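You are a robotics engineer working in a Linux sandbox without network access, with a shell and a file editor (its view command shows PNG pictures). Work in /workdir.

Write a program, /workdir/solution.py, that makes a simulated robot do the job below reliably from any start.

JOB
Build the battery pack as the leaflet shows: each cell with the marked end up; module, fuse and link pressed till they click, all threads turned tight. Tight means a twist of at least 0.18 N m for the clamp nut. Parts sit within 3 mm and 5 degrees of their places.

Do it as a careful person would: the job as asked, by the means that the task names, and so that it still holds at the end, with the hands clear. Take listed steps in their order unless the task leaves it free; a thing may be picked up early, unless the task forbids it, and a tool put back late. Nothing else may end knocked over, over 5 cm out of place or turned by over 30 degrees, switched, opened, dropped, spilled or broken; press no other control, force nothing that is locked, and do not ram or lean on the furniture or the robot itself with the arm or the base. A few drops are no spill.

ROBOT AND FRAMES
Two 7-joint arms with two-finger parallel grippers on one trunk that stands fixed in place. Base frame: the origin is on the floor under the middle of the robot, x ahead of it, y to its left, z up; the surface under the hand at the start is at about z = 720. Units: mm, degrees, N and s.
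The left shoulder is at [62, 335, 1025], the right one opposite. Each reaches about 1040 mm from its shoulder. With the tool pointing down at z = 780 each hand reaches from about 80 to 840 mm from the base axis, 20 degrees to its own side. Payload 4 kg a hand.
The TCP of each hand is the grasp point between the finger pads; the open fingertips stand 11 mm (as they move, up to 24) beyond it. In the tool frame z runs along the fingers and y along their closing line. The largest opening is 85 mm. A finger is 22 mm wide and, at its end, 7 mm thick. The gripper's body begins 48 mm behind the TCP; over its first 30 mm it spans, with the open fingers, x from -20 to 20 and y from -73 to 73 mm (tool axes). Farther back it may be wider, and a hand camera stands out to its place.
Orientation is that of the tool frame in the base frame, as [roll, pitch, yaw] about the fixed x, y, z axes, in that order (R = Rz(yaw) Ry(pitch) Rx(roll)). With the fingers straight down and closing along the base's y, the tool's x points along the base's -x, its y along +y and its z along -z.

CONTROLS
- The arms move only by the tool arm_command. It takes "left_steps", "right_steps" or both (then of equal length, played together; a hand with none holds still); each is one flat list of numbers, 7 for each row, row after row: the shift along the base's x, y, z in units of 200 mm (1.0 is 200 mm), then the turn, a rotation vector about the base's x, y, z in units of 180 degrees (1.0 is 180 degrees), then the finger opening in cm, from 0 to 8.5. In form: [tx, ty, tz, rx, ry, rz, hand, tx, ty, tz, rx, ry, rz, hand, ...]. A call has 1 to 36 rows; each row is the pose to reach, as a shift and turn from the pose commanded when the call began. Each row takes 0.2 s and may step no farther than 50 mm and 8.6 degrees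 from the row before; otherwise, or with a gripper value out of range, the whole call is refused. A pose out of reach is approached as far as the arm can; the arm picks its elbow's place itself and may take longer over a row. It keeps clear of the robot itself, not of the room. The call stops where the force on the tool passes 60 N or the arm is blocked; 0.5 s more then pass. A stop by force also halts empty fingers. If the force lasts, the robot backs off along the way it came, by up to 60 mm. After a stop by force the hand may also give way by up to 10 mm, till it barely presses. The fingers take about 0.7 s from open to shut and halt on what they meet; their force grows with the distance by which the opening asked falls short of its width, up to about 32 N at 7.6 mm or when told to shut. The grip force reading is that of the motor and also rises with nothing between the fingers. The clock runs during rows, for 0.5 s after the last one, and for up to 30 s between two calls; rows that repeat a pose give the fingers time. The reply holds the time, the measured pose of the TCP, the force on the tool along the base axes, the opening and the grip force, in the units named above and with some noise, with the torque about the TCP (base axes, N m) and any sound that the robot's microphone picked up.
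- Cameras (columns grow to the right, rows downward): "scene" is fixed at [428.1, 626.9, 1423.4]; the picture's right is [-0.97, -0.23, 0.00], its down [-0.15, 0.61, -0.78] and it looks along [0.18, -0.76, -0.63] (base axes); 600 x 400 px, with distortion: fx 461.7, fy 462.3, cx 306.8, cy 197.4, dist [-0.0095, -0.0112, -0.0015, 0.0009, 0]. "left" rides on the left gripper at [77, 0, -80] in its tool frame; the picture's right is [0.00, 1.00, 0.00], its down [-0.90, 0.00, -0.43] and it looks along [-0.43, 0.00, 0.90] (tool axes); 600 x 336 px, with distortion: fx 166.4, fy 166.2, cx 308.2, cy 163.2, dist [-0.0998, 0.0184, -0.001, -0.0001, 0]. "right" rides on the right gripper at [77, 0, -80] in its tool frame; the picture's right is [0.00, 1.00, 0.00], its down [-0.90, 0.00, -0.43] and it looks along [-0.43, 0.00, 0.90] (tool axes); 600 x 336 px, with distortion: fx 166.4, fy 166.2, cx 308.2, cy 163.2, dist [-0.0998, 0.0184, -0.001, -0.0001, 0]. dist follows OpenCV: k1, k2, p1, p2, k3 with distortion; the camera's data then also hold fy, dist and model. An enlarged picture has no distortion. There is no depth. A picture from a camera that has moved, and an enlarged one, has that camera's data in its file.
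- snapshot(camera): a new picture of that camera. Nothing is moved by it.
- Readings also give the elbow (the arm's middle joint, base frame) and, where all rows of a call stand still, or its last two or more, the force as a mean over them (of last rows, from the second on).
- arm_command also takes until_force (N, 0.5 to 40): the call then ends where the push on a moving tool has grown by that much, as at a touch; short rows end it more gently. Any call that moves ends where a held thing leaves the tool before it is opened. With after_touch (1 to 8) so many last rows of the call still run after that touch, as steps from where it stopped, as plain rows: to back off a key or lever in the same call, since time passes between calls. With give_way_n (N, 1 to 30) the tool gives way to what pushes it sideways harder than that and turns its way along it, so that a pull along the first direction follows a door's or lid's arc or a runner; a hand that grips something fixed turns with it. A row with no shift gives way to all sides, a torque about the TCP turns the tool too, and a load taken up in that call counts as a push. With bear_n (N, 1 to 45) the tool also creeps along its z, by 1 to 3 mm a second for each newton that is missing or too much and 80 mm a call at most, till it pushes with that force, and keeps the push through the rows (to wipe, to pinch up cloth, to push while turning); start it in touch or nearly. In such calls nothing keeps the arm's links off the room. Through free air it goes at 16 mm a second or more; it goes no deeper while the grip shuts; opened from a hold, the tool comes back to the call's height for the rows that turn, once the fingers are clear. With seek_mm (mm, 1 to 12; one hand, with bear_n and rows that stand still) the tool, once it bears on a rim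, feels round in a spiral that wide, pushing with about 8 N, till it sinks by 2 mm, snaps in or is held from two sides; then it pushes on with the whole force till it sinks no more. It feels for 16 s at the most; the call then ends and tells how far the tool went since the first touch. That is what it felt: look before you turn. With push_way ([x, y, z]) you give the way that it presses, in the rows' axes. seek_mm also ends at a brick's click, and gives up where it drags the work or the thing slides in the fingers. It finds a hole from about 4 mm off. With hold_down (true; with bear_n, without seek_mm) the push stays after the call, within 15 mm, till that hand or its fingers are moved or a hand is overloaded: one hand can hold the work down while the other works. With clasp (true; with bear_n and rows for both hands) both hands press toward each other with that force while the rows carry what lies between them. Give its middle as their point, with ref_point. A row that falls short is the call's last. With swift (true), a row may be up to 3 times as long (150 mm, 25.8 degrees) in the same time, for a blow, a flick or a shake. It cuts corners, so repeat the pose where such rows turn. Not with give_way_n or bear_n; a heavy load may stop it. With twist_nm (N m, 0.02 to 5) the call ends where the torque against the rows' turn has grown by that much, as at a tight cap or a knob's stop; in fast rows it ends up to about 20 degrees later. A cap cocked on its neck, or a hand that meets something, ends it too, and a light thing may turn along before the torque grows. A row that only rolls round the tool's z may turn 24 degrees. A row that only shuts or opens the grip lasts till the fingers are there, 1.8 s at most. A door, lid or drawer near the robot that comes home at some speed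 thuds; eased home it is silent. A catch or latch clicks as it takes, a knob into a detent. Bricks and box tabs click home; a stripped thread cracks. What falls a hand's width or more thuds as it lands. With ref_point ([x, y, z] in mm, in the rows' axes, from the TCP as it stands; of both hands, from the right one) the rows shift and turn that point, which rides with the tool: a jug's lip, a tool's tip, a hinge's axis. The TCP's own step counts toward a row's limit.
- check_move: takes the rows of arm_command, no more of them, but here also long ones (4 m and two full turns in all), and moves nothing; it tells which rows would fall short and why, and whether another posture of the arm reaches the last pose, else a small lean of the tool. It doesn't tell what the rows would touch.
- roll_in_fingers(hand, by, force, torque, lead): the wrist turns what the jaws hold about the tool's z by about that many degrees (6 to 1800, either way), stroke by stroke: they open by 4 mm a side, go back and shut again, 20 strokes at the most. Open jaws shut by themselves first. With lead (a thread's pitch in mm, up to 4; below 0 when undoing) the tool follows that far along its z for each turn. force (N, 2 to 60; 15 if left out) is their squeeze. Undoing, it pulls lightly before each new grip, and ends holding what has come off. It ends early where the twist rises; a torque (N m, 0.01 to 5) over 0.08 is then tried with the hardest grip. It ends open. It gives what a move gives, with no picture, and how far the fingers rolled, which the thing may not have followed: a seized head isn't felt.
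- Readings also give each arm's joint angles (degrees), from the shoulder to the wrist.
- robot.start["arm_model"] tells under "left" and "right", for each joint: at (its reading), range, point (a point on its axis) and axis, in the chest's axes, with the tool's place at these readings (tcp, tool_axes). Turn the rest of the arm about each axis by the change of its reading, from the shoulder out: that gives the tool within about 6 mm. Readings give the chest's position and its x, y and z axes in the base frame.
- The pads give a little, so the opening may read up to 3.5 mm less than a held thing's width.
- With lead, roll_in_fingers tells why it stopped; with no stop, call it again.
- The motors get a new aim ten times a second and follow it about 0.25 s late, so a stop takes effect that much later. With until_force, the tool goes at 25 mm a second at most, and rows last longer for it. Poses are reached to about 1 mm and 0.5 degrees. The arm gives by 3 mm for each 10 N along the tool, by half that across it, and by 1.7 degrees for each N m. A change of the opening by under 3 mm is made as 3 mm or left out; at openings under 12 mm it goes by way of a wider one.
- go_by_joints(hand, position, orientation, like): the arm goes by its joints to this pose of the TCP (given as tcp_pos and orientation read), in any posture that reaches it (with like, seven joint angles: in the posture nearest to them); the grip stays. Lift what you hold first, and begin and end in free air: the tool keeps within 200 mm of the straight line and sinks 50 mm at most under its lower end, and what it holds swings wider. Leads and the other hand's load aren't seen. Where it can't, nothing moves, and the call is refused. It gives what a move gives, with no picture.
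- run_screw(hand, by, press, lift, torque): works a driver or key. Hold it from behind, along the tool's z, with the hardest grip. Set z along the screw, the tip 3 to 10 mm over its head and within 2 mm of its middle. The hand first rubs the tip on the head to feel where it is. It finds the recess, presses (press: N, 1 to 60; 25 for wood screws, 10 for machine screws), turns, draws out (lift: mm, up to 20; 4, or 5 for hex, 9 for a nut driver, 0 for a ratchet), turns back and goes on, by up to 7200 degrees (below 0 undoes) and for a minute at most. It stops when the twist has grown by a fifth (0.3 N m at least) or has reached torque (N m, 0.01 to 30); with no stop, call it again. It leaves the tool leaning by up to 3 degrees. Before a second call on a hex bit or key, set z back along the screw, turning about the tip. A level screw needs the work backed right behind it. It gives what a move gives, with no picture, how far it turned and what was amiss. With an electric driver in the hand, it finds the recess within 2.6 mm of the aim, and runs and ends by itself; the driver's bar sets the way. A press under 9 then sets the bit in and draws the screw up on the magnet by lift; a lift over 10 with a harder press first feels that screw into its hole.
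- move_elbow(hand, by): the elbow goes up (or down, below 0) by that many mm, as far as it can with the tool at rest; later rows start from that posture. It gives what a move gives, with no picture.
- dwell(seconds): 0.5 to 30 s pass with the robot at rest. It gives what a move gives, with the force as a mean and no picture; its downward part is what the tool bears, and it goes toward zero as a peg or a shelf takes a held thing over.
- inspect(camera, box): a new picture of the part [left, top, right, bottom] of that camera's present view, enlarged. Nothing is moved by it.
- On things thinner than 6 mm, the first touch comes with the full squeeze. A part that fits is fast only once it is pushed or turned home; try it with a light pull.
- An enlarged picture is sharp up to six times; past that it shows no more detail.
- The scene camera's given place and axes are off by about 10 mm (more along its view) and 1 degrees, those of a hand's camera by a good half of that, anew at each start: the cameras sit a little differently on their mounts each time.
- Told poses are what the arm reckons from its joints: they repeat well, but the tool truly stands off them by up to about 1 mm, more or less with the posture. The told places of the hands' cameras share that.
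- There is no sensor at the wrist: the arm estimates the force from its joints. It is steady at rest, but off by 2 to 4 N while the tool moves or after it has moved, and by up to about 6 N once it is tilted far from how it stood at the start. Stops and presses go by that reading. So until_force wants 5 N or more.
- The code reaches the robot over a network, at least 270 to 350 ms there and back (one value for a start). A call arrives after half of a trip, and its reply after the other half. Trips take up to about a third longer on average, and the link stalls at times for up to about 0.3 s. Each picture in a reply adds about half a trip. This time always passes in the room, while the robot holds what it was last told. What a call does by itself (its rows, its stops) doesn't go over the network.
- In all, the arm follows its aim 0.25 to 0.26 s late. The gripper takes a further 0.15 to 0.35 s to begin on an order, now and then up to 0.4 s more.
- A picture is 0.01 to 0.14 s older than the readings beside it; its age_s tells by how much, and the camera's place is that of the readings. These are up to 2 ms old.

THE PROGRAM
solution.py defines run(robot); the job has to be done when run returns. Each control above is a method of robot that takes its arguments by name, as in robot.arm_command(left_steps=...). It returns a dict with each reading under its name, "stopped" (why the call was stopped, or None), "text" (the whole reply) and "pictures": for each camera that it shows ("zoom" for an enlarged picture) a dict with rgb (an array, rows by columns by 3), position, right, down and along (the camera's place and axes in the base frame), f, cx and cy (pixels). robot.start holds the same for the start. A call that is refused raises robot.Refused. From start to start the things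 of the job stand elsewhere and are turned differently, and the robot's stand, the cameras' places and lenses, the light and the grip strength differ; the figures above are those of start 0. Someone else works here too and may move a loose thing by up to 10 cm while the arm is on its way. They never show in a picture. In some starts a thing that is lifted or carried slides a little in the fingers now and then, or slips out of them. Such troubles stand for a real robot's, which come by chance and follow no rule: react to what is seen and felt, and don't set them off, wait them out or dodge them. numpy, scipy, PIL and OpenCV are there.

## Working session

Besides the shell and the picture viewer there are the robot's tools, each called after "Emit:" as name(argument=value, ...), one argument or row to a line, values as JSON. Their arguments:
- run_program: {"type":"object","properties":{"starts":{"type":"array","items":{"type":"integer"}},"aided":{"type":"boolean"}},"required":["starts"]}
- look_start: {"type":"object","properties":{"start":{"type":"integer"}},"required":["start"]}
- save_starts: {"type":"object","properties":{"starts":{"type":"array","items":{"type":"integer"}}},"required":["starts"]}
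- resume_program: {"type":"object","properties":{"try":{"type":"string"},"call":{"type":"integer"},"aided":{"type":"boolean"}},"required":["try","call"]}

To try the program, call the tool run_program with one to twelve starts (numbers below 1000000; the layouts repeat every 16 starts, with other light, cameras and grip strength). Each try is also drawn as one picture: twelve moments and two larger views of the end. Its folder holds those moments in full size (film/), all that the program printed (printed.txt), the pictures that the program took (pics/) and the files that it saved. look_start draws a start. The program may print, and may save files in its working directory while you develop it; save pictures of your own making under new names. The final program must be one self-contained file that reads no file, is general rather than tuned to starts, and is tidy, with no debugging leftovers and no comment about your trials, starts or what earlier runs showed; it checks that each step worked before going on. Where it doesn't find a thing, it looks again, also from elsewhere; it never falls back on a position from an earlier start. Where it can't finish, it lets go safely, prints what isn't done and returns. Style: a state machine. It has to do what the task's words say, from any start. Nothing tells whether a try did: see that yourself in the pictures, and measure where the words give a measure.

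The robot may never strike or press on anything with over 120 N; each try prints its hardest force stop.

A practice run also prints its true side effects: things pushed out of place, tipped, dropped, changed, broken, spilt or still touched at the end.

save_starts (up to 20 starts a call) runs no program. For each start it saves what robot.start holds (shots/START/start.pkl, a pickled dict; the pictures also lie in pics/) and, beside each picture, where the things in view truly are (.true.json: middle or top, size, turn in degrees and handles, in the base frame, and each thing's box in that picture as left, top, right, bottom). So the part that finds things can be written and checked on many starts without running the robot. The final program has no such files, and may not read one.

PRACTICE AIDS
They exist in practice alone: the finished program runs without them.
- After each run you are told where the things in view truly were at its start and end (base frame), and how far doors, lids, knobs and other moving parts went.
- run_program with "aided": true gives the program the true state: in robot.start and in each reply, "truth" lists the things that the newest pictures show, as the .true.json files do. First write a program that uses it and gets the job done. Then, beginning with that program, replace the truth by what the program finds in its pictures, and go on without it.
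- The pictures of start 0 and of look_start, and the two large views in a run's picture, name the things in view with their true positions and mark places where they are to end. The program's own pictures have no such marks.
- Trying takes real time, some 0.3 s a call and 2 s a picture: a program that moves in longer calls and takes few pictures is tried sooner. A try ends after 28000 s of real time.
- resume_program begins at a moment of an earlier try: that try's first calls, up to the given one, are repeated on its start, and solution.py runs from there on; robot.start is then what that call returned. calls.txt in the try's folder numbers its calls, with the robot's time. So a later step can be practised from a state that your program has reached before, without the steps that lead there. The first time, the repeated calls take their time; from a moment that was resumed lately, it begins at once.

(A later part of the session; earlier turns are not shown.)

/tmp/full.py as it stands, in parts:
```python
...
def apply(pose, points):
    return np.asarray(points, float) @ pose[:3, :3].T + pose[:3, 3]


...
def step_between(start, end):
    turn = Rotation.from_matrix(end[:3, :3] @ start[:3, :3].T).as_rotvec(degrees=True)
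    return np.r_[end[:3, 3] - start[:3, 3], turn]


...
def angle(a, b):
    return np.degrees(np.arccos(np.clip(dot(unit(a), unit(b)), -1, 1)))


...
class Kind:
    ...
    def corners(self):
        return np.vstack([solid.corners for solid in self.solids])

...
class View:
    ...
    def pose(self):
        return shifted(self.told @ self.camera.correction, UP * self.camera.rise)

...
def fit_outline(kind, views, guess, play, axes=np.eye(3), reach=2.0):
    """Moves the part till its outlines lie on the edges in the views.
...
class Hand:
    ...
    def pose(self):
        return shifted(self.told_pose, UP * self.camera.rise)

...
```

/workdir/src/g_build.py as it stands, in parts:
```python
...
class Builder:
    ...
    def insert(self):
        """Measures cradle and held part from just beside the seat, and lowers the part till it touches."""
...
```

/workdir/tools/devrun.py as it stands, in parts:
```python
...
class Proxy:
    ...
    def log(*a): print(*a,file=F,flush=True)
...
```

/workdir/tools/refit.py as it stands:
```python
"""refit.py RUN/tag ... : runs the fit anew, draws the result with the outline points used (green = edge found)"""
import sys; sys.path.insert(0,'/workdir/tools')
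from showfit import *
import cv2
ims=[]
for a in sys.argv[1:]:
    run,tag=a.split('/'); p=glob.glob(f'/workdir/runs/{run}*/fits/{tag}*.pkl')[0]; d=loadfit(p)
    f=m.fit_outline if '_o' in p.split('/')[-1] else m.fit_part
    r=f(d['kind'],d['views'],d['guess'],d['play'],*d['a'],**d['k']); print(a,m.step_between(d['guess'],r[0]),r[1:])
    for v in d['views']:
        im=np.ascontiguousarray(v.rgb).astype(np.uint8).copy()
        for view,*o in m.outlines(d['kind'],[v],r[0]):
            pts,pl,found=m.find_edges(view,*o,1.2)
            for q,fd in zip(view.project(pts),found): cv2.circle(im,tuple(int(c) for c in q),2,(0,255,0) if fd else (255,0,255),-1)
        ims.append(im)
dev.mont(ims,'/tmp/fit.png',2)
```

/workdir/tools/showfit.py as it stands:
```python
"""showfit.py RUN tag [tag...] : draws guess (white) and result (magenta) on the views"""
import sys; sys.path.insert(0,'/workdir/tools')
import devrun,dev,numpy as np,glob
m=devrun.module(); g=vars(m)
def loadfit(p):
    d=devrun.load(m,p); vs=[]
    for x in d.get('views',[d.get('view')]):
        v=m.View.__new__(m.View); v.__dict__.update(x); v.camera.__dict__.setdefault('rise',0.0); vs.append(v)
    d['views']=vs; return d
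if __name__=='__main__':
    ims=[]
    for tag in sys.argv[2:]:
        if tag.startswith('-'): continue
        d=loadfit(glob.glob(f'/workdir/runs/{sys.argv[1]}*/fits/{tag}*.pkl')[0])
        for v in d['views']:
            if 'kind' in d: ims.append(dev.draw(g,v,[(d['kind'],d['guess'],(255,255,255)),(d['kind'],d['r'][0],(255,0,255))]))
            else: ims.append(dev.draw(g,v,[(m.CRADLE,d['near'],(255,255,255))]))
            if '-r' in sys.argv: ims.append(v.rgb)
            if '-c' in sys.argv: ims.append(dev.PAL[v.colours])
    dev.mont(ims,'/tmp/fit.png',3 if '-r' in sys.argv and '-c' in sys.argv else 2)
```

```bash
cd /workdir; cat > /tmp/ev2.py <<'P'
import sys; sys.path.insert(0,'/workdir/tools')
from showfit import *
import glob,re
np.set_printoptions(precision=1,suppress=True,linewidth=200)
def err(d,pose):
    k=d['kind']; c=m.apply(pose,(k.corners.min(0)+k.corners.max(0))/2); t=d['truth']
    return 'z%.1f %.0f'%((c-t['centre'])[2],m.angle(pose[:3,2],m.UP)) if t else ''
for run in sorted(glob.glob('/workdir/runs/04[1]_start*')+glob.glob('/workdir/runs/038_start*')):
    seen=set()
    for l in open(run+'/log.txt'):
        g=re.match(r'  fit ((\d+)_\S+) check_hold (\w+)',l)
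        if not g or g[2] in seen: continue
        seen.add(g[2]); d=loadfit(run+'/fits/'+g[1]+'.pkl'); rs=[]
        for slide,turn,reach in ((0.5,0.15,2),(3.5,0.5,4),(3.5,6,4)):
            rs.append(m.fit_outline(d['kind'],d['views'],d['guess'],[slide,0.1,slide,0.05,turn,0.05],d['a'][0],reach))
            if rs[0][1]>0.8: break
        if len(rs)>1 and (max(r[1] for r in rs)>rs[0][1]+0.1 or rs[0][1]<0.45): print(run[-3:],g[1],g[3][:5],d['truth'] and d['truth']['tilt'],*['| %.2f %s %s'%(r[1],m.step_between(np.eye(4),np.linalg.inv(d['views'][0].tool)@r[0]@np.linalg.inv(d['guess'])@d['views'][0].tool)[[0,2,4]],err(d,r[0])) for r in rs],flush=True)
P
time tools/py /tmp/ev2.py
```

```text
403 268_o13 cell 90 | 0.65 [-1.2 -0.8  0. ] z0.0 90 | 0.68 [-2.7  0.8 -0.3] z1.2 90 | 0.78 [-2.1  0.3 -1.3] z1.4 91
403 666_o30 guard 12 | 0.80 [ 0.4 -0.  -0. ] z-4.0 0 | 0.95 [ 3.  -4.2 -0.1] z-0.6 0 | 0.93 [ 4.7 -4.5 -4.6] z-0.4 5
404 143_o4 cell 0 | 0.71 [-1.5 -1.1  0. ] z0.2 0 | 0.67 [-2.2 -0.4  0. ] z-0.8 0 | 0.96 [-1.5 -0.5 -6.3] z-0.6 6
404 206_o8 cell 179 | 0.57 [ 0.  -0.1  0. ] z0.2 180 | 0.65 [-0.4  0.6  0.9] z-0.5 179 | 0.76 [ 0.5 -1.7  3. ] z2.2 177
404 241_o13 cell 180 | 0.56 [1.6 0.4 0. ] z1.7 180 | 0.67 [ 3.3  0.5 -0. ] z0.5 180 | 0.67 [ 3.4  0.4 -0.1] z0.5 180
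405 100_o1 cell 0 | 0.62 [-0.   0.3 -0. ] z2.2 0 | 0.62 [-2.2  3.1 -0.2] z-1.4 0 | 0.98 [-1.2  2.4 -5. ] z-0.6 5
405 115_o2 cell 0 | 0.61 [-0.1  0.2 -0. ] z4.2 0 | 0.62 [-2.8  3.9 -0.2] z-0.4 0 | 0.96 [-1.7  3.1 -4.9] z0.5 5
405 279_o9 cell 0 | 0.63 [-0.6 -0.3 -0. ] z-0.2 0 | 0.62 [-1.6  0.9 -0. ] z-1.7 0 | 0.97 [-0.8  0.3 -5.1] z-1.2 5
405 425_o13 cell 179 | 0.53 [-0.5 -0.3 -0.1] z0.2 180 | 0.55 [-1.4  0.7 -0.5] z-1.2 180 | 0.70 [ 0.4 -0.8 -5.2] z0.7 175
405 503_o23 cell 178 | 0.51 [0.3 0.  0. ] z0.5 180 | 0.58 [ 1.  -1.   0.2] z1.5 180 | 0.67 [-0.7  1.1  1.6] z-0.5 178
405 574_o28 conta 2 | 0.80 [-0.2  0.2  0. ] z2.5 0 | 0.91 [-1.3  2.  -0.2] z0.5 0 | 0.90 [-0.7  2.3 -1.6] z0.3 1
405 720_o35 nut 9 | 0.72 [-0.2 -0.2 -0. ] z-0.9 1 | 0.83 [ 0.6 -1.4 -0. ] z0.3 1 | 0.85 [ 1.2 -0.9 -2.6] z-0.1 2
405 727_o36 nut 10 | 0.00 [0. 0. 0.] z-8.7 0 | 0.69 [-0.3 -8.3 -0.1] z-0.4 0 | 0.80 [ 0.5 -6.6 -6.7] z-2.0 6
406 520_o22 conta 3 | 0.30 [-0.3 -0.4 -0. ] z1.4 0 | 0.39 [ 1.8 -3.9 -0.1] z5.4 0 | 0.41 [ 3.2 -3.6 -3.2] z5.1 3
406 630_o28 nut 0 | 0.67 [0.6 0.6 0. ] z0.1 0 | 0.71 [-1.1  2.8  0. ] z-2.6 0 | 0.82 [ 1.2  1.3 -1.5] z-0.3 1
407 100_o1 cell 0 | 0.38 [-0.3  0.3 -0. ] z-0.8 0 | 0.45 [-1.7  4.4  0. ] z-2.8 0 | 0.48 [-2.4  5.3  1.1] z-3.1 1
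407 123_o3 cell 0 | 0.67 [ 0.2  0.4 -0. ] z-0.4 0 | 0.67 [-1.1  2.1 -0.1] z-2.6 0 | 0.96 [ 0.4  0.7 -3.2] z-0.9 3
407 163_o6 cell 1 | 0.42 [0.6 0.3 0. ] z-0.8 0 | 0.44 [ 0.7  0.4 -0. ] z-1.0 0 | 0.44 [ 2.3 -0.6 -1.8] z-0.7 2
407 205_o9 cell 180 | 0.49 [0.4 0.6 0. ] z-0.1 180 | 0.78 [-2.9  4.3  1. ] z-4.9 179 | 0.94 [-0.7  0.1  2.6] z-0.1 177
407 242_o14 cell 179 | 0.55 [-0.3 -0.1 -0. ] z1.8 180 | 0.56 [-1.9  1.8 -0.6] z-0.7 180 | 0.96 [-0.   0.1 -5.2] z1.4 175
409 242_o16 cell 180 | 0.49 [ 1.   0.7 -0. ] z2.8 180 | 0.61 [0.4 3.5 0. ] z0.2 180 | 0.57 [-0.2  4.2  0.7] z-0.4 179
412 143_o4 cell 0 | 0.67 [ 0.3  0.4 -0.1] z1.2 0 | 0.65 [-0.3  1.3 -0.2] z0.1 0 | 0.95 [ 0.7  0.7 -5.7] z0.7 5
412 164_o5 cell 1 | 0.62 [ 0.4  0.5 -0.1] z0.4 0 | 0.61 [-0.1  1.3 -0.2] z-0.5 0 | 0.94 [ 1.   0.6 -5.7] z0.3 6
412 219_o10 cell 179 | 0.71 [-0.2 -0.2  0.1] z0.5 180 | 0.94 [-0.2 -0.5  0.6] z0.8 179 | 0.94 [ 0.2 -1.3  1. ] z1.8 179
412 276_o16 cell 91 | 0.50 [ 0.   0.3 -0. ] z0.1 90 | 0.51 [-2.2  2.7 -0.5] z0.8 90 | 0.98 [-0.   0.9 -6.1] z2.5 94
412 292_o19 cell 176 | 0.29 [0.1 0.  0. ] z2.7 180 | 0.63 [ 1.5  4.2 -0.4] z-1.0 180 | 0.70 [ 3.   2.9 -4. ] z0.5 176
412 498_o31 nut 10 | 0.00 [-0.  0. -0.] z-9.4 0 | 0.68 [-0.9 -9.  -0.1] z-0.4 0 | 0.73 [ 0.2 -7.4 -6.1] z-1.7 6
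412 505_o33 nut 9 | 0.74 [-0.3 -0.4 -0. ] z-2.4 6 | 0.91 [ 0.5 -1.4 -0. ] z-1.4 6 | 0.91 [ 0.7 -0.9 -2.3] z-1.7 8
412 512_o34 nut 9 | 0.74 [-0.2 -0.3 -0. ] z-2.0 5 | 0.88 [ 0.8 -1.4 -0. ] z-0.9 5 | 0.86 [ 0.9 -0.9 -2.1] z-1.3 7
413 211_o10 cell 179 | 0.38 [ 0.2  0.2 -0. ] z-0.0 180 | 0.38 [-0.1  1.   0. ] z-0.6 180 | 0.46 [-2.7  4.2  2.1] z-2.3 178
413 247_o15 cell 180 | 0.72 [0.3 0.4 0.1] z0.2 180 | 0.74 [0.  0.6 0.6] z-0.1 179 | 0.86 [-0.1 -0.3  3.2] z0.9 177
414 100_o1 cell 1 | 0.61 [ 0.5  0.6 -0.1] z0.0 0 | 0.66 [-2.6  4.  -0.8] z-4.5 1 | 0.98 [ 0.6  1.2 -4.7] z-0.7 5
415 212_o7 cell 180 | 0.44 [1.1 0.4 0. ] z0.9 180 | 0.56 [ 2.8 -0.5 -0. ] z0.8 180 | 0.56 [ 3.7 -1.4 -0.9] z1.2 179
415 407_o20 cell 178 | 0.78 [ 1.4  0.9 -0.1] z0.0 180 | 0.81 [ 2.9 -0.6  0. ] z2.2 180 | 0.90 [2.2 0.1 1.5] z1.4 178
415 617_o31 conta 6 | 0.44 [ 1.1  0.8 -0. ] z1.7 0 | 0.74 [ 7.1 -5.5 -0.8] z4.3 1 | 0.92 [ 5.4 -0.4 -5.2] z1.2 5
415 715_o36 nut 0 | 0.67 [0.6 0.6 0. ] z-0.1 0 | 0.77 [ 0.6  1.  -0. ] z-0.5 0 | 0.77 [ 0.5  1.  -0. ] z-0.5 0
432 211_o11 cell 180 | 0.58 [ 0.1  0.1 -0. ] z0.3 180 | 0.62 [ 0.   0.4 -0.4] z-0.1 180 | 0.94 [ 1.3 -0.7 -4.9] z1.2 175
432 346_o23 conta 10 | 0.64 [0.9 0.7 0. ] z-1.6 0 | 0.66 [ 1.8 -0.3  0.1] z-0.3 0 | 0.95 [-2.7 -2.7 10.7] z1.2 11
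433 167_o7 cell 1 | 0.70 [-1.  -0.6 -0. ] z0.3 0 | 0.70 [-2.   0.6 -0.1] z-1.2 0 | 0.98 [-1.  0. -6.] z-0.7 6
433 269_o17 cell 90 | 0.64 [-1.6 -1.   0. ] z-0.4 90 | 0.70 [-3.7  1.1 -0.1] z1.2 90 | 0.75 [-3.7  1.3 -1.9] z2.3 92
433 323_o21 conta 4 | 0.35 [ 0.4 -0.4 -0. ] z-1.1 0 | 0.42 [ 1.9 -2.6 -0.5] z0.6 1 | 0.44 [ 2.3 -2.3 -2.1] z0.4 2
434 100_o1 cell 0 | 0.44 [ 0.1  0.1 -0. ] z-0.4 0 | 0.47 [-0.7  3.3 -0.1] z-2.2 0 | 0.48 [-0.6  3.2 -0.3] z-2.2 0
434 145_o6 cell 1 | 0.58 [-0.6 -0.4  0. ] z-0.8 0 | 0.57 [-1.7  0.9 -0.5] z-2.5 1 | 0.96 [-0.2 -0.4 -4.4] z-0.9 5
434 166_o8 cell 1 | 0.57 [-0.8 -0.5  0. ] z-1.2 0 | 0.57 [-3.   1.9 -0.8] z-4.4 1 | 0.96 [-0.4 -0.5 -4.5] z-1.3 5
434 187_o10 cell 180 | 0.44 [0.9 0.2 0. ] z-0.5 180 | 0.56 [ 2.8 -1.7 -0. ] z0.2 180 | 0.56 [ 3.2 -2.  -0.4] z0.3 180
434 432_o29 nut 1 | 0.79 [0.5 0.4 0. ] z-0.4 0 | 0.90 [0.7 0.4 0. ] z-0.3 0 | 0.88 [0.5 0.5 0.2] z-0.5 1
436 123_o3 cell 0 | 0.53 [-0.3 -0.2  0. ] z-0.8 0 | 0.59 [-2.4  2.1 -0.8] z-3.8 1 | 0.94 [ 0.2 -0.2 -5.4] z-0.9 5
436 144_o5 cell 1 | 0.58 [ 1.1  1.  -0.1] z-0.9 0 | 0.64 [-0.4  3.2 -1.4] z-3.7 1 | 0.94 [ 1.7  1.2 -4.4] z-1.1 4
436 165_o7 cell 0 | 0.56 [-0.4 -0.1 -0. ] z-0.5 0 | 0.55 [-2.4  2.1 -0.6] z-3.5 0 | 0.96 [-0.2  0.2 -5.6] z-1.0 5
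436 208_o11 cell 179 | 0.50 [0.2 0.5 0.1] z0.2 180 | 0.76 [-3.5  4.4  1.3] z-5.0 179 | 0.76 [-2.8  2.8  2.3] z-3.2 178
436 465_o29 nut 0 | 0.50 [1.1 0.8 0. ] z-0.9 0 | 0.74 [1.5 1.  0. ] z-1.1 0 | 0.73 [1.5 0.8 0.5] z-0.9 1
437 142_o5 cell 1 | 0.61 [-0.2 -0.   0. ] z-0.1 0 | 0.58 [-1.7  1.7 -0.6] z-2.4 1 | 0.97 [-0.2  0.5 -4.4] z-0.9 4
437 205_o11 cell 180 | 0.58 [ 0.1  0.1 -0. ] z-0.5 180 | 0.55 [ 0.   0.2 -0.2] z-0.7 180 | 0.95 [ 0.9 -0.5 -4.7] z-0.0 176
438 312_o21 clamp 0 | 0.60 [ 0.5 -0.2  0.1] z0.5 0 | 0.65 [ 1.7 -0.   0.2] z1.0 0 | 0.73 [-3.4  1.6  3.7] z-2.6 4
438 339_o23 conta 4 | 0.53 [2.  1.7 0. ] z3.6 0 | 0.62 [-1.4  7.6 -0.1] z-2.9 0 | 0.68 [-0.1  2.3  4.1] z2.9 4
438 351_o24 conta 4 | 0.54 [0.1 0.2 0. ] z3.1 0 | 0.87 [-2.4  4.3  0.3] z-1.5 0 | 0.95 [-3.9  3.3  4.8] z-0.3 5
438 479_o30 nut 1 | 0.36 [1.8 1.2 0. ] z-0.9 0 | 0.60 [2.6 1.4 0. ] z-1.1 0 | 0.60 [2.7 1.1 0.3] z-0.8 0
439 187_o9 cell 179 | 0.41 [ 0.3  0.2 -0. ] z0.1 180 | 0.41 [ 0.3  0.6 -0.1] z-0.3 180 | 0.41 [ 1.5 -0.8 -1.1] z0.4 179
439 287_o21 cell 180 | 0.50 [ 0.8  0.4 -0. ] z0.8 180 | 0.60 [1.6 1.1 0.1] z-0.2 180 | 0.63 [0.3 2.4 1.2] z-0.9 179
439 347_o25 conta 3 | 0.39 [1.5 1.1 0. ] z2.9 0 | 0.53 [0.3 3.6 0. ] z0.2 0 | 0.55 [-2.2  2.9  5.1] z0.2 5
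439 440_o30 nut 1 | 0.77 [0.9 0.7 0. ] z-0.5 0 | 0.86 [ 1.  1. -0.] z-0.7 0 | 0.90 [ 1.   1.1 -0.1] z-0.8 0
439 471_o32 nut 1 | 0.65 [-1.5 -1.4 -0. ] z-3.2 0 | 0.80 [-0.6 -3.  -0. ] z-1.6 0 | 0.80 [-0.4 -2.5 -1.7] z-2.1 2
440 185_o1 cell 0 | 0.35 [0.1 0.1 0. ] z4.9 0 | 0.63 [2.  4.8 0. ] z-0.2 0 | 0.63 [1.6 5.2 0.5] z-0.4 1
440 361_o18 cell 90 | 0.57 [-1.1 -0.9  0.1] z-1.0 90 | 0.56 [-1.5 -0.7  0. ] z-0.8 90 | 0.97 [-0.7 -0.7 -6.9] z2.9 97
440 634_o29 nut 0 | 0.75 [-0.8 -0.6 -0. ] z0.0 0 | 0.89 [-1.5 -0.1  0. ] z-0.5 0 | 0.88 [-1.5  0.1 -0.5] z-0.7 0
440 759_o34 fuse 0 | 0.59 [-1.8 -1.7 -0. ] z-1.6 0 | 0.82 [-4.  -0.4  0. ] z-1.3 0 | 0.82 [-4.2 -0.8  1.1] z-1.3 1
443 451_o28 nut 0 | 0.77 [0.9 0.8 0. ] z-1.0 0 | 0.92 [1.1 1.  0. ] z-1.3 0 | 0.92 [ 1.2  1.1 -0.1] z-1.3 0
444 100_o1 cell 1 | 0.66 [-0.1  0.1 -0. ] z-0.1 0 | 0.67 [-0.6  0.8 -0.2] z-1.0 0 | 0.98 [ 0.3  0.3 -4.9] z-0.5 5
444 169_o7 cell 0 | 0.63 [-0.6 -0.3  0. ] z0.6 0 | 0.61 [-1.3  0.5  0.1] z-0.4 0 | 0.96 [-0.7  0.3 -5.2] z-0.3 5
444 273_o17 cell 90 | 0.43 [-1.9 -1.4  0.1] z-0.2 90 | 0.40 [-7.7  4.  -0.6] z1.7 91 | 0.93 [-2.3 -0.6 -6.2] z2.4 95
444 289_o21 cell 176 | 0.41 [-0.4 -0.3  0. ] z3.7 180 | 0.66 [ 0.3  5.7 -0.4] z-1.9 180 | 0.77 [ 2.2  3.8 -4.1] z0.3 176
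445 113_o2 cell 0 | 0.66 [-0.4  0.  -0. ] z0.7 0 | 0.66 [-1.8  1.6 -0.1] z-1.2 0 | 0.76 [-1.6  1.5 -2. ] z-1.0 2
445 251_o7 cell 0 | 0.54 [-2.1 -1.3  0. ] z1.0 0 | 0.65 [-4.8  1.2  0. ] z-2.2 0 | 0.62 [-4.3  0.7 -1.3] z-1.6 1
445 320_o13 cell 179 | 0.66 [-2.4 -1.6  0. ] z1.8 180 | 0.73 [-3.6 -0.8 -0.3] z0.7 180 | 0.76 [-3.  -1.3 -0.6] z1.4 180
447 124_o3 cell 0 | 0.59 [-1.1 -0.8  0. ] z-0.5 0 | 0.62 [-1.5 -0.4 -0.1] z-1.0 0 | 0.95 [-0.7 -0.9 -4.4] z-0.5 5
447 145_o5 cell 1 | 0.59 [-1.2 -0.8 -0. ] z-0.5 0 | 0.62 [-1.5 -0.4 -0.3] z-1.0 0 | 0.96 [-0.6 -1.1 -4.5] z-0.3 5
447 166_o7 cell 1 | 0.53 [-1.  -0.7  0. ] z-0.3 0 | 0.59 [-2.8  1.1 -1.2] z-2.8 1 | 0.95 [-0.6 -0.8 -4.8] z-0.3 5
447 208_o11 cell 180 | 0.48 [0.6 0.6 0. ] z0.5 180 | 0.65 [-0.2  1.6  0.9] z-0.6 179 | 0.72 [ 0.1 -0.   3.8] z1.3 176
447 356_o23 clamp 3 | 0.06 [-1.4 -1.4  0.2] z1.7 0 | 0.55 [-2.2 -3.4  0.3] z3.7 0 | 0.72 [-1.1 -0.4  2.7] z0.4 3
447 490_o31 nut 0 | 0.55 [1.  0.7 0. ] z-0.8 0 | 0.71 [1.5 0.6 0. ] z-0.7 0 | 0.71 [1.4 0.5 0.4] z-0.7 0
real	1m43.660s
user	1m35.983s
sys	0m6.870s
```

```bash
cd /workdir; tools/py tools/refit.py 041_start445/484_p12 041_start445/438_p10 041_start447/124_o3 041_start436/123_o3
```

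```text
041_start445/484_p12 [ 3.57  1.24 -3.48 -1.35 -7.22  0.42] (np.float64(0.6432696641483424), np.float64(0.5296912114014252))
041_start445/438_p10 [ 3.51 -0.45 -0.01 -0.   -0.    0.02] (np.float64(0.770349634315025), np.float64(0.5154929577464789))
041_start447/124_o3 [-1.35  0.01  0.11 -0.   -0.02  0.  ] (np.float64(0.5909090909090909),)
041_start436/123_o3 [-0.36 -0.03 -0.03  0.   -0.    0.  ] (np.float64(0.5346534653465347),)
```

View /tmp/fit.png

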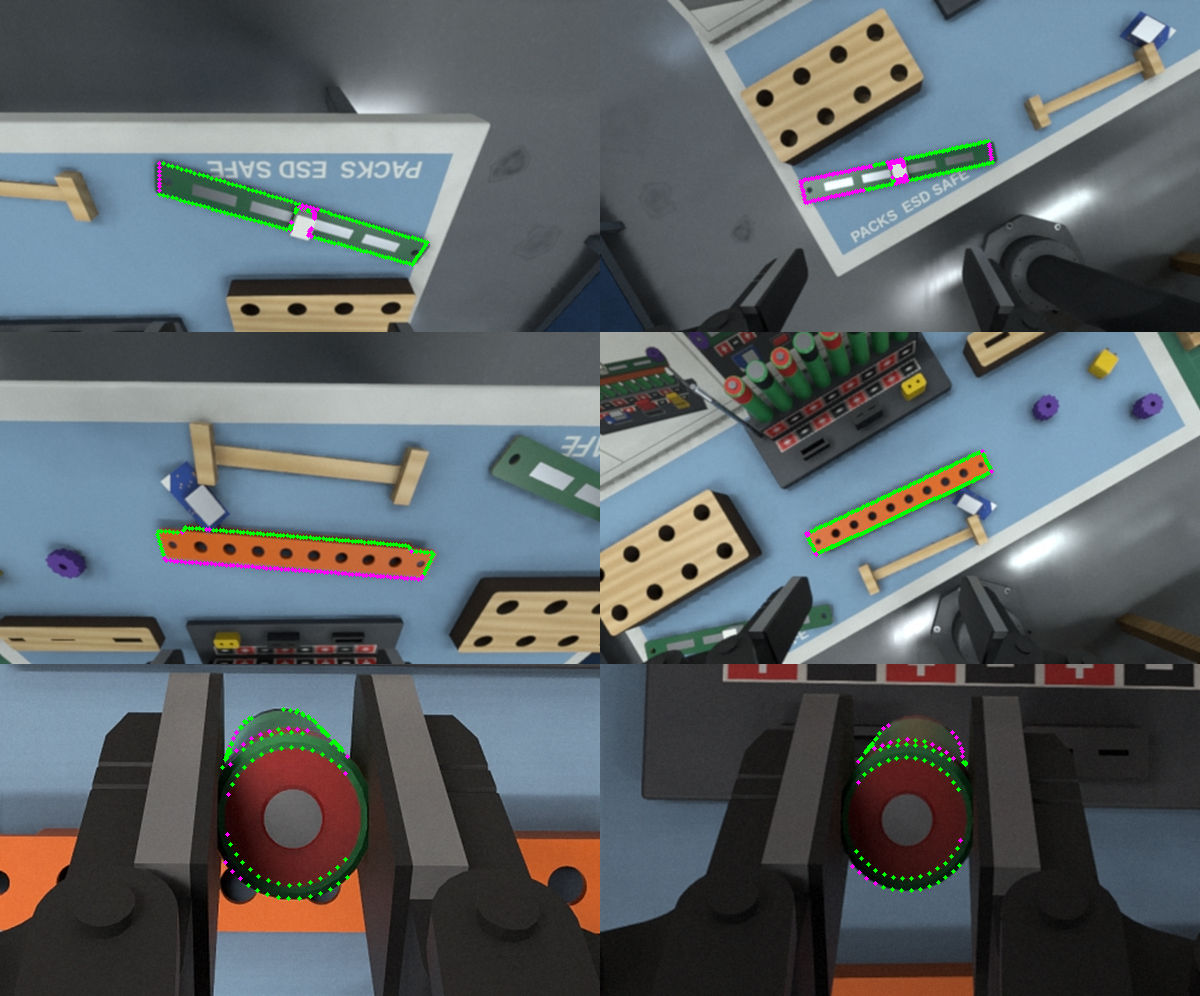

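```bash
cd /workdir; wc -l src/*.py; cat src/a_base.py src/b_parts.py
```

```text
   151 src/a_base.py
   186 src/b_parts.py
   102 src/c_view.py
   340 src/c_vision.py
   109 src/c_zbench.py
   234 src/d_hand.py
   222 src/e_plan.py
   149 src/f_world.py
   528 src/g_build.py
  2021 total
"""Builds the battery pack with two arms, guided by their hand cameras.

Lengths are in mm, angles in degrees, forces in N. A pose is a 4 x 4 matrix. The cradle's frame
lies in the middle of its label: x points from the sockets to the cells, y along the row, z up.
"""
import itertools
import re
from dataclasses import dataclass, field
from functools import cached_property

import cv2
import numpy as np
from numpy.linalg import inv, norm
from scipy.optimize import least_squares
from scipy.spatial import cKDTree
from scipy.spatial.transform import Rotation

TABLE = 720.0
UP = np.array([0.0, 0.0, 1.0])
NO_LOAD = np.zeros((0, 3))


class Setback(Exception):
    """A step did not work; the state machine looks round and tries again."""


# ---------------------------------------------------------------- geometry

def frame(x=0.0, y=0.0, z=0.0, roll=0.0, pitch=0.0, yaw=0.0):
    pose = np.eye(4)
    pose[:3, :3] = Rotation.from_euler("xyz", [roll, pitch, yaw], degrees=True).as_matrix()
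    pose[:3, 3] = x, y, z
    return pose


def pointing(point, yaw=0.0, lean=0.0):
    """Tool pose with the fingers down; a positive lean lowers the camera's side."""
    return frame(*point, pitch=180 - lean, yaw=yaw)


def apply(pose, points):
    return np.asarray(points, float) @ pose[:3, :3].T + pose[:3, 3]


def shifted(pose, shift):
    pose = pose.copy()
    pose[:3, 3] += shift
    return pose


def stepped(pose, step):
    """The pose shifted by step[:3] and turned about its own origin by the rotation vector step[3:]."""
    pose = shifted(pose, step[:3])
    pose[:3, :3] = cv2.Rodrigues(np.radians(np.asarray(step[3:], float)))[0] @ pose[:3, :3]
    return pose


def step_between(start, end):
    turn = Rotation.from_matrix(end[:3, :3] @ start[:3, :3].T).as_rotvec(degrees=True)
    return np.r_[end[:3, 3] - start[:3, 3], turn]


def unit(vectors):
    return vectors / np.maximum(norm(vectors, axis=-1, keepdims=True), 1e-9)


def dot(a, b):
    return np.sum(a * b, axis=-1)


def angle(a, b):
    return np.degrees(np.arccos(np.clip(dot(unit(a), unit(b)), -1, 1)))


def angle_about(axis, a, b):
    return np.degrees(np.arctan2(dot(axis, np.cross(a, b)), dot(a, b)))


def heading(pose):
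    return np.degrees(np.arctan2(pose[1, 0], pose[0, 0]))


def spaced(low, high, gap):
    return np.linspace(low, high, int(np.ceil((high - low) / gap)) + 1)


def grid(*axes):
    return np.stack(np.meshgrid(*axes, indexing="ij"), -1).reshape(-1, len(axes)).astype(float)


def sample(items, most):
    return items[np.random.default_rng(0).permutation(len(items))[:most]]


def excess(value, start, span):
    """A penalty that begins at start and is 1 a span further on."""
    return np.maximum((value - start) / span, 0) ** 2


# ---------------------------------------------------------------- the gripper's shape

def tip_length(opening):
    """How far the fingertips stand beyond the TCP."""
    return np.interp(opening, [0, 20, 40, 60, 85], [24.3, 24.3, 22.8, 19.0, 11.0])


def gripper_boxes(opening, stroke=0.0):
    """Low and high corners of boxes round the gripper as it shuts by the stroke; the pads come first."""
    tip, inner = tip_length(opening - stroke), opening / 2
    finger = [[(-11, inner - stroke / 2, tip - 38), (11, inner + 7.5, tip)],
              [(-7, inner, tip - 38), (7, inner + 12.5, tip - 6.5)],
              [(-14.5, inner, tip - 50), (14.5, inner + 32, tip - 38)],
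              [(-20, max(inner - 8, 0), -50), (20, inner + 20, tip - 44)],
              [(-8, inner, -88), (8, max(63, inner + 34), tip - 50)]]
    both = [box for (x0, y0, z0), (x1, y1, z1) in finger
            for box in ([(x0, y0, z0), (x1, y1, z1)], [(x0, -y1, z0), (x1, -y0, z1)])]
    body = [[(-20, -42, -100), (20, 42, -48)], [(-38, -38, -140), (38, 38, -100)],
            [(-46, -46, -310), (46, 46, -140)], [(-55, -25, -118), (-20, 25, -82)],
            [(20, -21, -118), (98, 21, -83)], [(35, -47, -165), (80, 47, -140)]]
    return np.array(both + body, float)


def gripper_points(opening):
    return np.vstack([grid(*[spaced(low, high, 8) for low, high in box.T]) for box in gripper_boxes(opening)])


def bounds(points):
    """The box round the points, as a list of one box."""
    return np.array([[points.min(axis=0), points.max(axis=0)]])


def box_corners(boxes):
    picks = np.array(list(itertools.product((0, 1), repeat=3)))
    return boxes[:, picks, np.arange(3)].reshape(-1, 3)


def box_distance(boxes, points):
    """The smallest distance between any box and any point; negative inside."""
    if not len(points):
        return np.inf
    beyond = np.maximum(boxes[:, None, 0] - points, points - boxes[:, None, 1])
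    return (norm(np.maximum(beyond, 0), axis=2) + np.minimum(beyond.max(axis=2), 0)).min()


def crosses(boxes, eye, points):
    """Which lines of sight from the eye to the points pass through a box."""
    rays = np.where(np.abs(points - eye) < 1e-6, 1e-6, points - eye)
    cuts = (boxes[:, None] - eye) / rays[None, :, None]
    enter, leave = cuts.min(axis=2).max(axis=2), cuts.max(axis=2).min(axis=2)
    return ((enter < leave) & (enter < 1) & (leave > 0)).any(axis=0)


# ---------------------------------------------------------------- the parts' shapes

# Hue range, saturation range and value range of each colour once the mat has its known tint.
COLOURS = {
    "red": ((-20, 11), (0.42, 1), (0.1, 2)), "orange": ((11, 33), (0.6, 1), (0.2, 2)),
    "yellow": ((40, 66), (0.6, 1), (0.07, 2)), "wood": ((22, 50), (0.25, 0.6), (0.25, 2)),
    "green": ((95, 175), (0.28, 1), (0.1, 2)), "blue": ((216, 243), (0.4, 1), (0.16, 2)),
    "purple": ((246, 295), (0.3, 1), (0.12, 2)), "mat": ((190, 228), (0.2, 0.5), (0.33, 2)),
    "pale": ((-60, 300), (0, 0.2), (0.36, 2)), "dark": ((-60, 300), (0, 1), (0, 0.3)),
}
COLOUR_CODE = {name: code for code, name in enumerate(COLOURS, 1)}
VIVID = [COLOUR_CODE[name] for name in ("red", "orange", "yellow", "green", "blue", "purple")]
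MAT_TINT = np.array([110.0, 140.0, 165.0])


class Solid:
    """An upright convex prism of one colour."""

    def __init__(self, outline, bottom, top, colour):
        self.outline, self.bottom, self.top, self.colour = np.array(outline, float), bottom, top, colour
        self.corners = np.array([(*point, z) for z in (bottom, top) for point in self.outline])
        self.sides = np.roll(self.outline, -1, axis=0) - self.outline
        flanks = unit(np.c_[self.sides[:, 1], -self.sides[:, 0]])
        self.normals = np.vstack([np.c_[flanks, np.zeros(len(flanks))], UP, -UP])
        self.offsets = np.r_[dot(flanks, self.outline), top, -bottom]

    def depth(self, points):
        """How deep the points lie in the solid; negative outside."""
        return (self.offsets - points @ self.normals.T).min(axis=1)

    def entry(self, eye, rays):
        """After how many of its lengths each ray from the eye enters the solid; infinite if it misses."""
        slope = rays @ self.normals.T
        cuts = (self.offsets - self.normals @ eye) / np.where(np.abs(slope) < 1e-9, 1e-9, slope)
        enter, leave = np.where(slope < 0, cuts, 0).max(axis=1), np.where(slope < 0, np.inf, cuts).min(axis=1)
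        return np.where(enter < leave, enter, np.inf)

    def grazed(self, eye, rays):
        """Whether each ray from the eye meets the solid so slantwise that this mirrors what lies beyond."""
        points = eye + np.minimum(self.entry(eye, rays), 1e3)[:, None] * rays
        faces = np.argmin(self.offsets - points @ self.normals.T, axis=1)
        return (self.depth(points) > -0.01) & (dot(self.normals[faces], unit(rays)) > -0.3)

    def skin(self, gap, inset=0.0):
        """Points on the surface with their normals, at least inset from the rims."""
        lengths = np.r_[0, np.cumsum(norm(self.sides, axis=1))]
        along = spaced(0, lengths[-1], gap)[:-1] + inset if inset or len(self.sides) > 4 else np.concatenate(
            [spaced(low, high, gap)[:-1] for low, high in zip(lengths, lengths[1:])])
        side = np.minimum(np.searchsorted(lengths, along, "right") - 1, len(self.sides) - 1)
        rim = self.outline[side] + unit(self.sides[side]) * (along - lengths[side])[:, None]
        heights = spaced(self.bottom + inset, self.top - inset, gap) if self.top - self.bottom >= 2 * inset else []
        face = grid(*[spaced(low + inset, max(high - inset, low + inset), gap)
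                      for low, high in zip(self.outline.min(axis=0), self.outline.max(axis=0))])
        face = face[(self.offsets[:-2] - face @ self.normals[:-2, :2].T).min(axis=1) > inset - 0.01]
        layers = [(rim, z, self.normals[side]) for z in heights]
        layers += [(face, self.top, [UP] * len(face)), (face, self.bottom, [-UP] * len(face))]
        return (np.vstack([np.c_[flat, np.full(len(flat), z)] for flat, z, _ in layers]),
                np.vstack([np.reshape(normals, (-1, 3)) for _, _, normals in layers]))


def block(length, width, bottom, top, colour, x=0.0, y=0.0):
    corners = np.array([(-1, -1), (1, -1), (1, 1), (-1, 1)]) * (length / 2, width / 2)
    return Solid(corners + (x, y), bottom, top, colour)


def rod(diameter, bottom, top, colour, x=0.0, y=0.0):
    turns = np.radians(np.arange(0, 360, 15))
    return Solid(np.c_[np.cos(turns), np.sin(turns)] * diameter / 2 + (x, y), bottom, top, colour)


@dataclass(eq=False)
class Kind:
    """What a part looks like. Its frame has z up when it is built in; the first solid is its body."""
    name: str
    solids: list
    period: float = 180.0                       # it is the same after this turn about z; 0 if it is round
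    holes: list = field(default_factory=list)   # upright holes, as solids
    gap: float = 4.0                            # spacing of the points whose colours are compared
    buried: float = -np.inf                     # below this level it may be hidden in a hole
    rests: list = field(default_factory=list)   # how it is found lying: pitch, and height over the table
    falls: list = field(default_factory=list)   # the same for the other ways it may lie after a fall
    lookalikes: list = field(default_factory=lambda: [np.eye(4)])   # turns that leave its outline the same
    pins: bool = False                          # whether the solids after its body are pins

    @property
    def colour(self):
        return self.solids[0].colour

    @cached_property
    def corners(self):
        return np.vstack([solid.corners for solid in self.solids])

    @cached_property
    def points(self):
        """Points all over the part, for keeping the gripper clear of it."""
        return np.vstack([solid.skin(4.0)[0] for solid in self.solids])

    @cached_property
    def spots(self):
        """Points of known colour on the outside, their normals and their colour codes."""
        found = []
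        for solid in (solid for solid in self.solids if solid.colour):
            points, normals = solid.skin(min(self.gap, np.ptp(solid.corners, axis=0).max() / 5), 1.5)
            covered = [other.depth(points + normals * 0.3) > 0 for other in self.solids if other is not solid]
            covered += [hole.depth(points) > -1.5 for hole in self.holes]
            keep = ~np.any(covered + [np.zeros(len(points), bool)], axis=0)
            found.append(np.c_[points, normals, np.full(len(points), COLOUR_CODE[solid.colour])][keep])
        found = np.vstack(found)
        return found[:, :3], found[:, 3:6], found[:, 6].astype(int)

    @cached_property
    def halo(self):
        """Points a little way off the body, where its colour must not show when seen across their normals."""
        points, normals = self.solids[0].skin(2 * self.gap)
        points = points + 6 * normals
        keep = np.all([solid.depth(points) < -3 for solid in self.solids if solid.colour], axis=0)
        if self.size[2] < 2:
            return points[keep & (normals[:, 2] == 0)], normals[keep & (normals[:, 2] == 0)] * 0.55
        return points[keep], normals[keep]

    @cached_property
    def spins(self):
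        return np.array([frame(yaw=yaw) for yaw in np.arange(0, 360, self.period or 15)])

    @cached_property
    def size(self):
        return np.ptp(self.solids[0].corners, axis=0)

    @property
    def long(self):
        return bool(self.size[1] > 100)

    def colours_along(self, eye, rays):
        """The code of the colour that each ray from the eye meets first; 0 for none. Pins mirror their body."""
        entries = [np.full(len(rays), 1e9)] + [solid.entry(eye, rays) for solid in self.solids]
        codes = [COLOUR_CODE.get(self.colour if self.pins else solid.colour, 0) for solid in self.solids]
        return np.array([0] + codes)[np.argmin(entries, axis=0)]

    def turns(self, pitch):
        """The ways in which it can lie with this pitch, as far as they look different."""
        if not self.period and pitch % 180 == 0:
            return [frame(pitch=pitch)]
        step = 4 if self.long else 15
        return [frame(pitch=pitch, yaw=yaw) for yaw in range(0, 360 if self.period != 180 else 180, step)]


SLOT_Y = (np.arange(8) - 3.5) * 24.0
POSTS = (-108.0, 108.0)
ROW_X, POST_TOP, BLOCK_TOP, PLATE = 22.0, 79.0, 24.0, 12.0

CRADLE = Kind("cradle", period=360, gap=7, solids=[
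    *[block(12, 21, -0.1, 0.1, "red", 0, y) for y in SLOT_Y[1::2]],
    *[block(0.2, 21, 8, 20, "red", 8, y) for y in SLOT_Y[1::2]],
    block(14, 26, 0, 10.8, "yellow", -25, -75), block(14, 36, 0, 12.6, None, -25, -12),
    block(11, 36, 0, 7.7, None, -25, 60), block(90, 240, -PLATE, -0.1, "dark", 2),
    block(28, 196, 0, BLOCK_TOP, None, ROW_X + 0.1),
    *[rod(5.8, 0, POST_TOP, None, ROW_X, y) for y in POSTS]])
CELL = Kind(
    "cell", period=0, gap=5, buried=-12, rests=[(0, 32.5), (0, 38.5), (180, 32.5), (180, 38.5)], falls=[(90, 9.2)],
    solids=[rod(18.4, -23, 23, "green"), rod(18.4, 23, 30, "red"), rod(18.4, -30, -23, "dark"),
            rod(18.4, 30, 31.5, "green"), rod(18.4, -32.3, -30, "green"), rod(15.3, 31.5, 31.7, "red"),
            rod(6.4, 31.7, 32.5, None), rod(13.8, -32.5, -32.3, "pale")])
CLAMP = Kind(
    "clamp", gap=9, rests=[(0, 12.5)],
    solids=[block(26.8, 231.6, -2.5, 0, "orange"), block(26, 194.5, -12.7, -2.5, "orange")],
    holes=[*[rod(11, -13, 0, None, 0, y) for y in SLOT_Y], *[rod(7.2, -3, 0, None, 0, y) for y in POSTS]])
STRIP = Kind(
    "contact strip", gap=7, rests=[(0, 4.5), (0, 14), (-24, 10.5), (24, 10.5), (-42, 10), (42, 10)],
    solids=[block(26.2, 231.8, -0.1, 0, "green"), block(26, 231.6, -1.6, -0.1, None), block(20, 15, 0, 12, "pale"),
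            *[block(10, 34, 0, 0.1, None, 0, y) for y in (-72, -24, 24, 72)],
            *[rod(6, -4.5, -1.6, None, 0, y) for y in SLOT_Y]],
    holes=[rod(7.2, -1.6, 0, None, 0, y) for y in POSTS])
NUT = Kind(
    "nut", period=0, rests=[(0, 9.7)],
    solids=[rod(25.5, -4.8, 4.8, "purple"), rod(12, -9.8, -4.8, None)], holes=[rod(6.7, -10, 5, None)])
MODULE = Kind(
    "guard module", period=360, gap=3, rests=[(0, 8.3), (-35, 8.5), (35, 8.5)], lookalikes=[frame(), frame(yaw=180)],
    solids=[block(24, 46, -1.6, 0, "blue"), block(17, 24, 0, 9.1, None, 0, -6), block(17, 24, 9.1, 9.2, "pale", 0, -6),
            Solid([(-12, 23), (-12, 14), (-3, 23)], 0, 0.1, "pale"), block(5, 29.5, -8.4, -1.6, None)])
FUSE = Kind(
    "fuse", rests=[(90, 4.5)], lookalikes=[frame(), frame(roll=180)], pins=True,
    solids=[block(8.6, 28.6, -9.4, 9.4, "red"), *[block(0.8, 8, -20.5, -9.4, None, 0, y) for y in (-8, 8)]])
LINK = Kind(
    "link", rests=[(90, 6)], lookalikes=[frame(roll=roll) for roll in (0, 90, 180, 270)], pins=True,
    solids=[block(11.2, 21.4, -10.5, 10.5, "yellow"), *[rod(3.6, -20.5, -10.5, None, 0, y) for y in (-5.5, 5.5)]])
```

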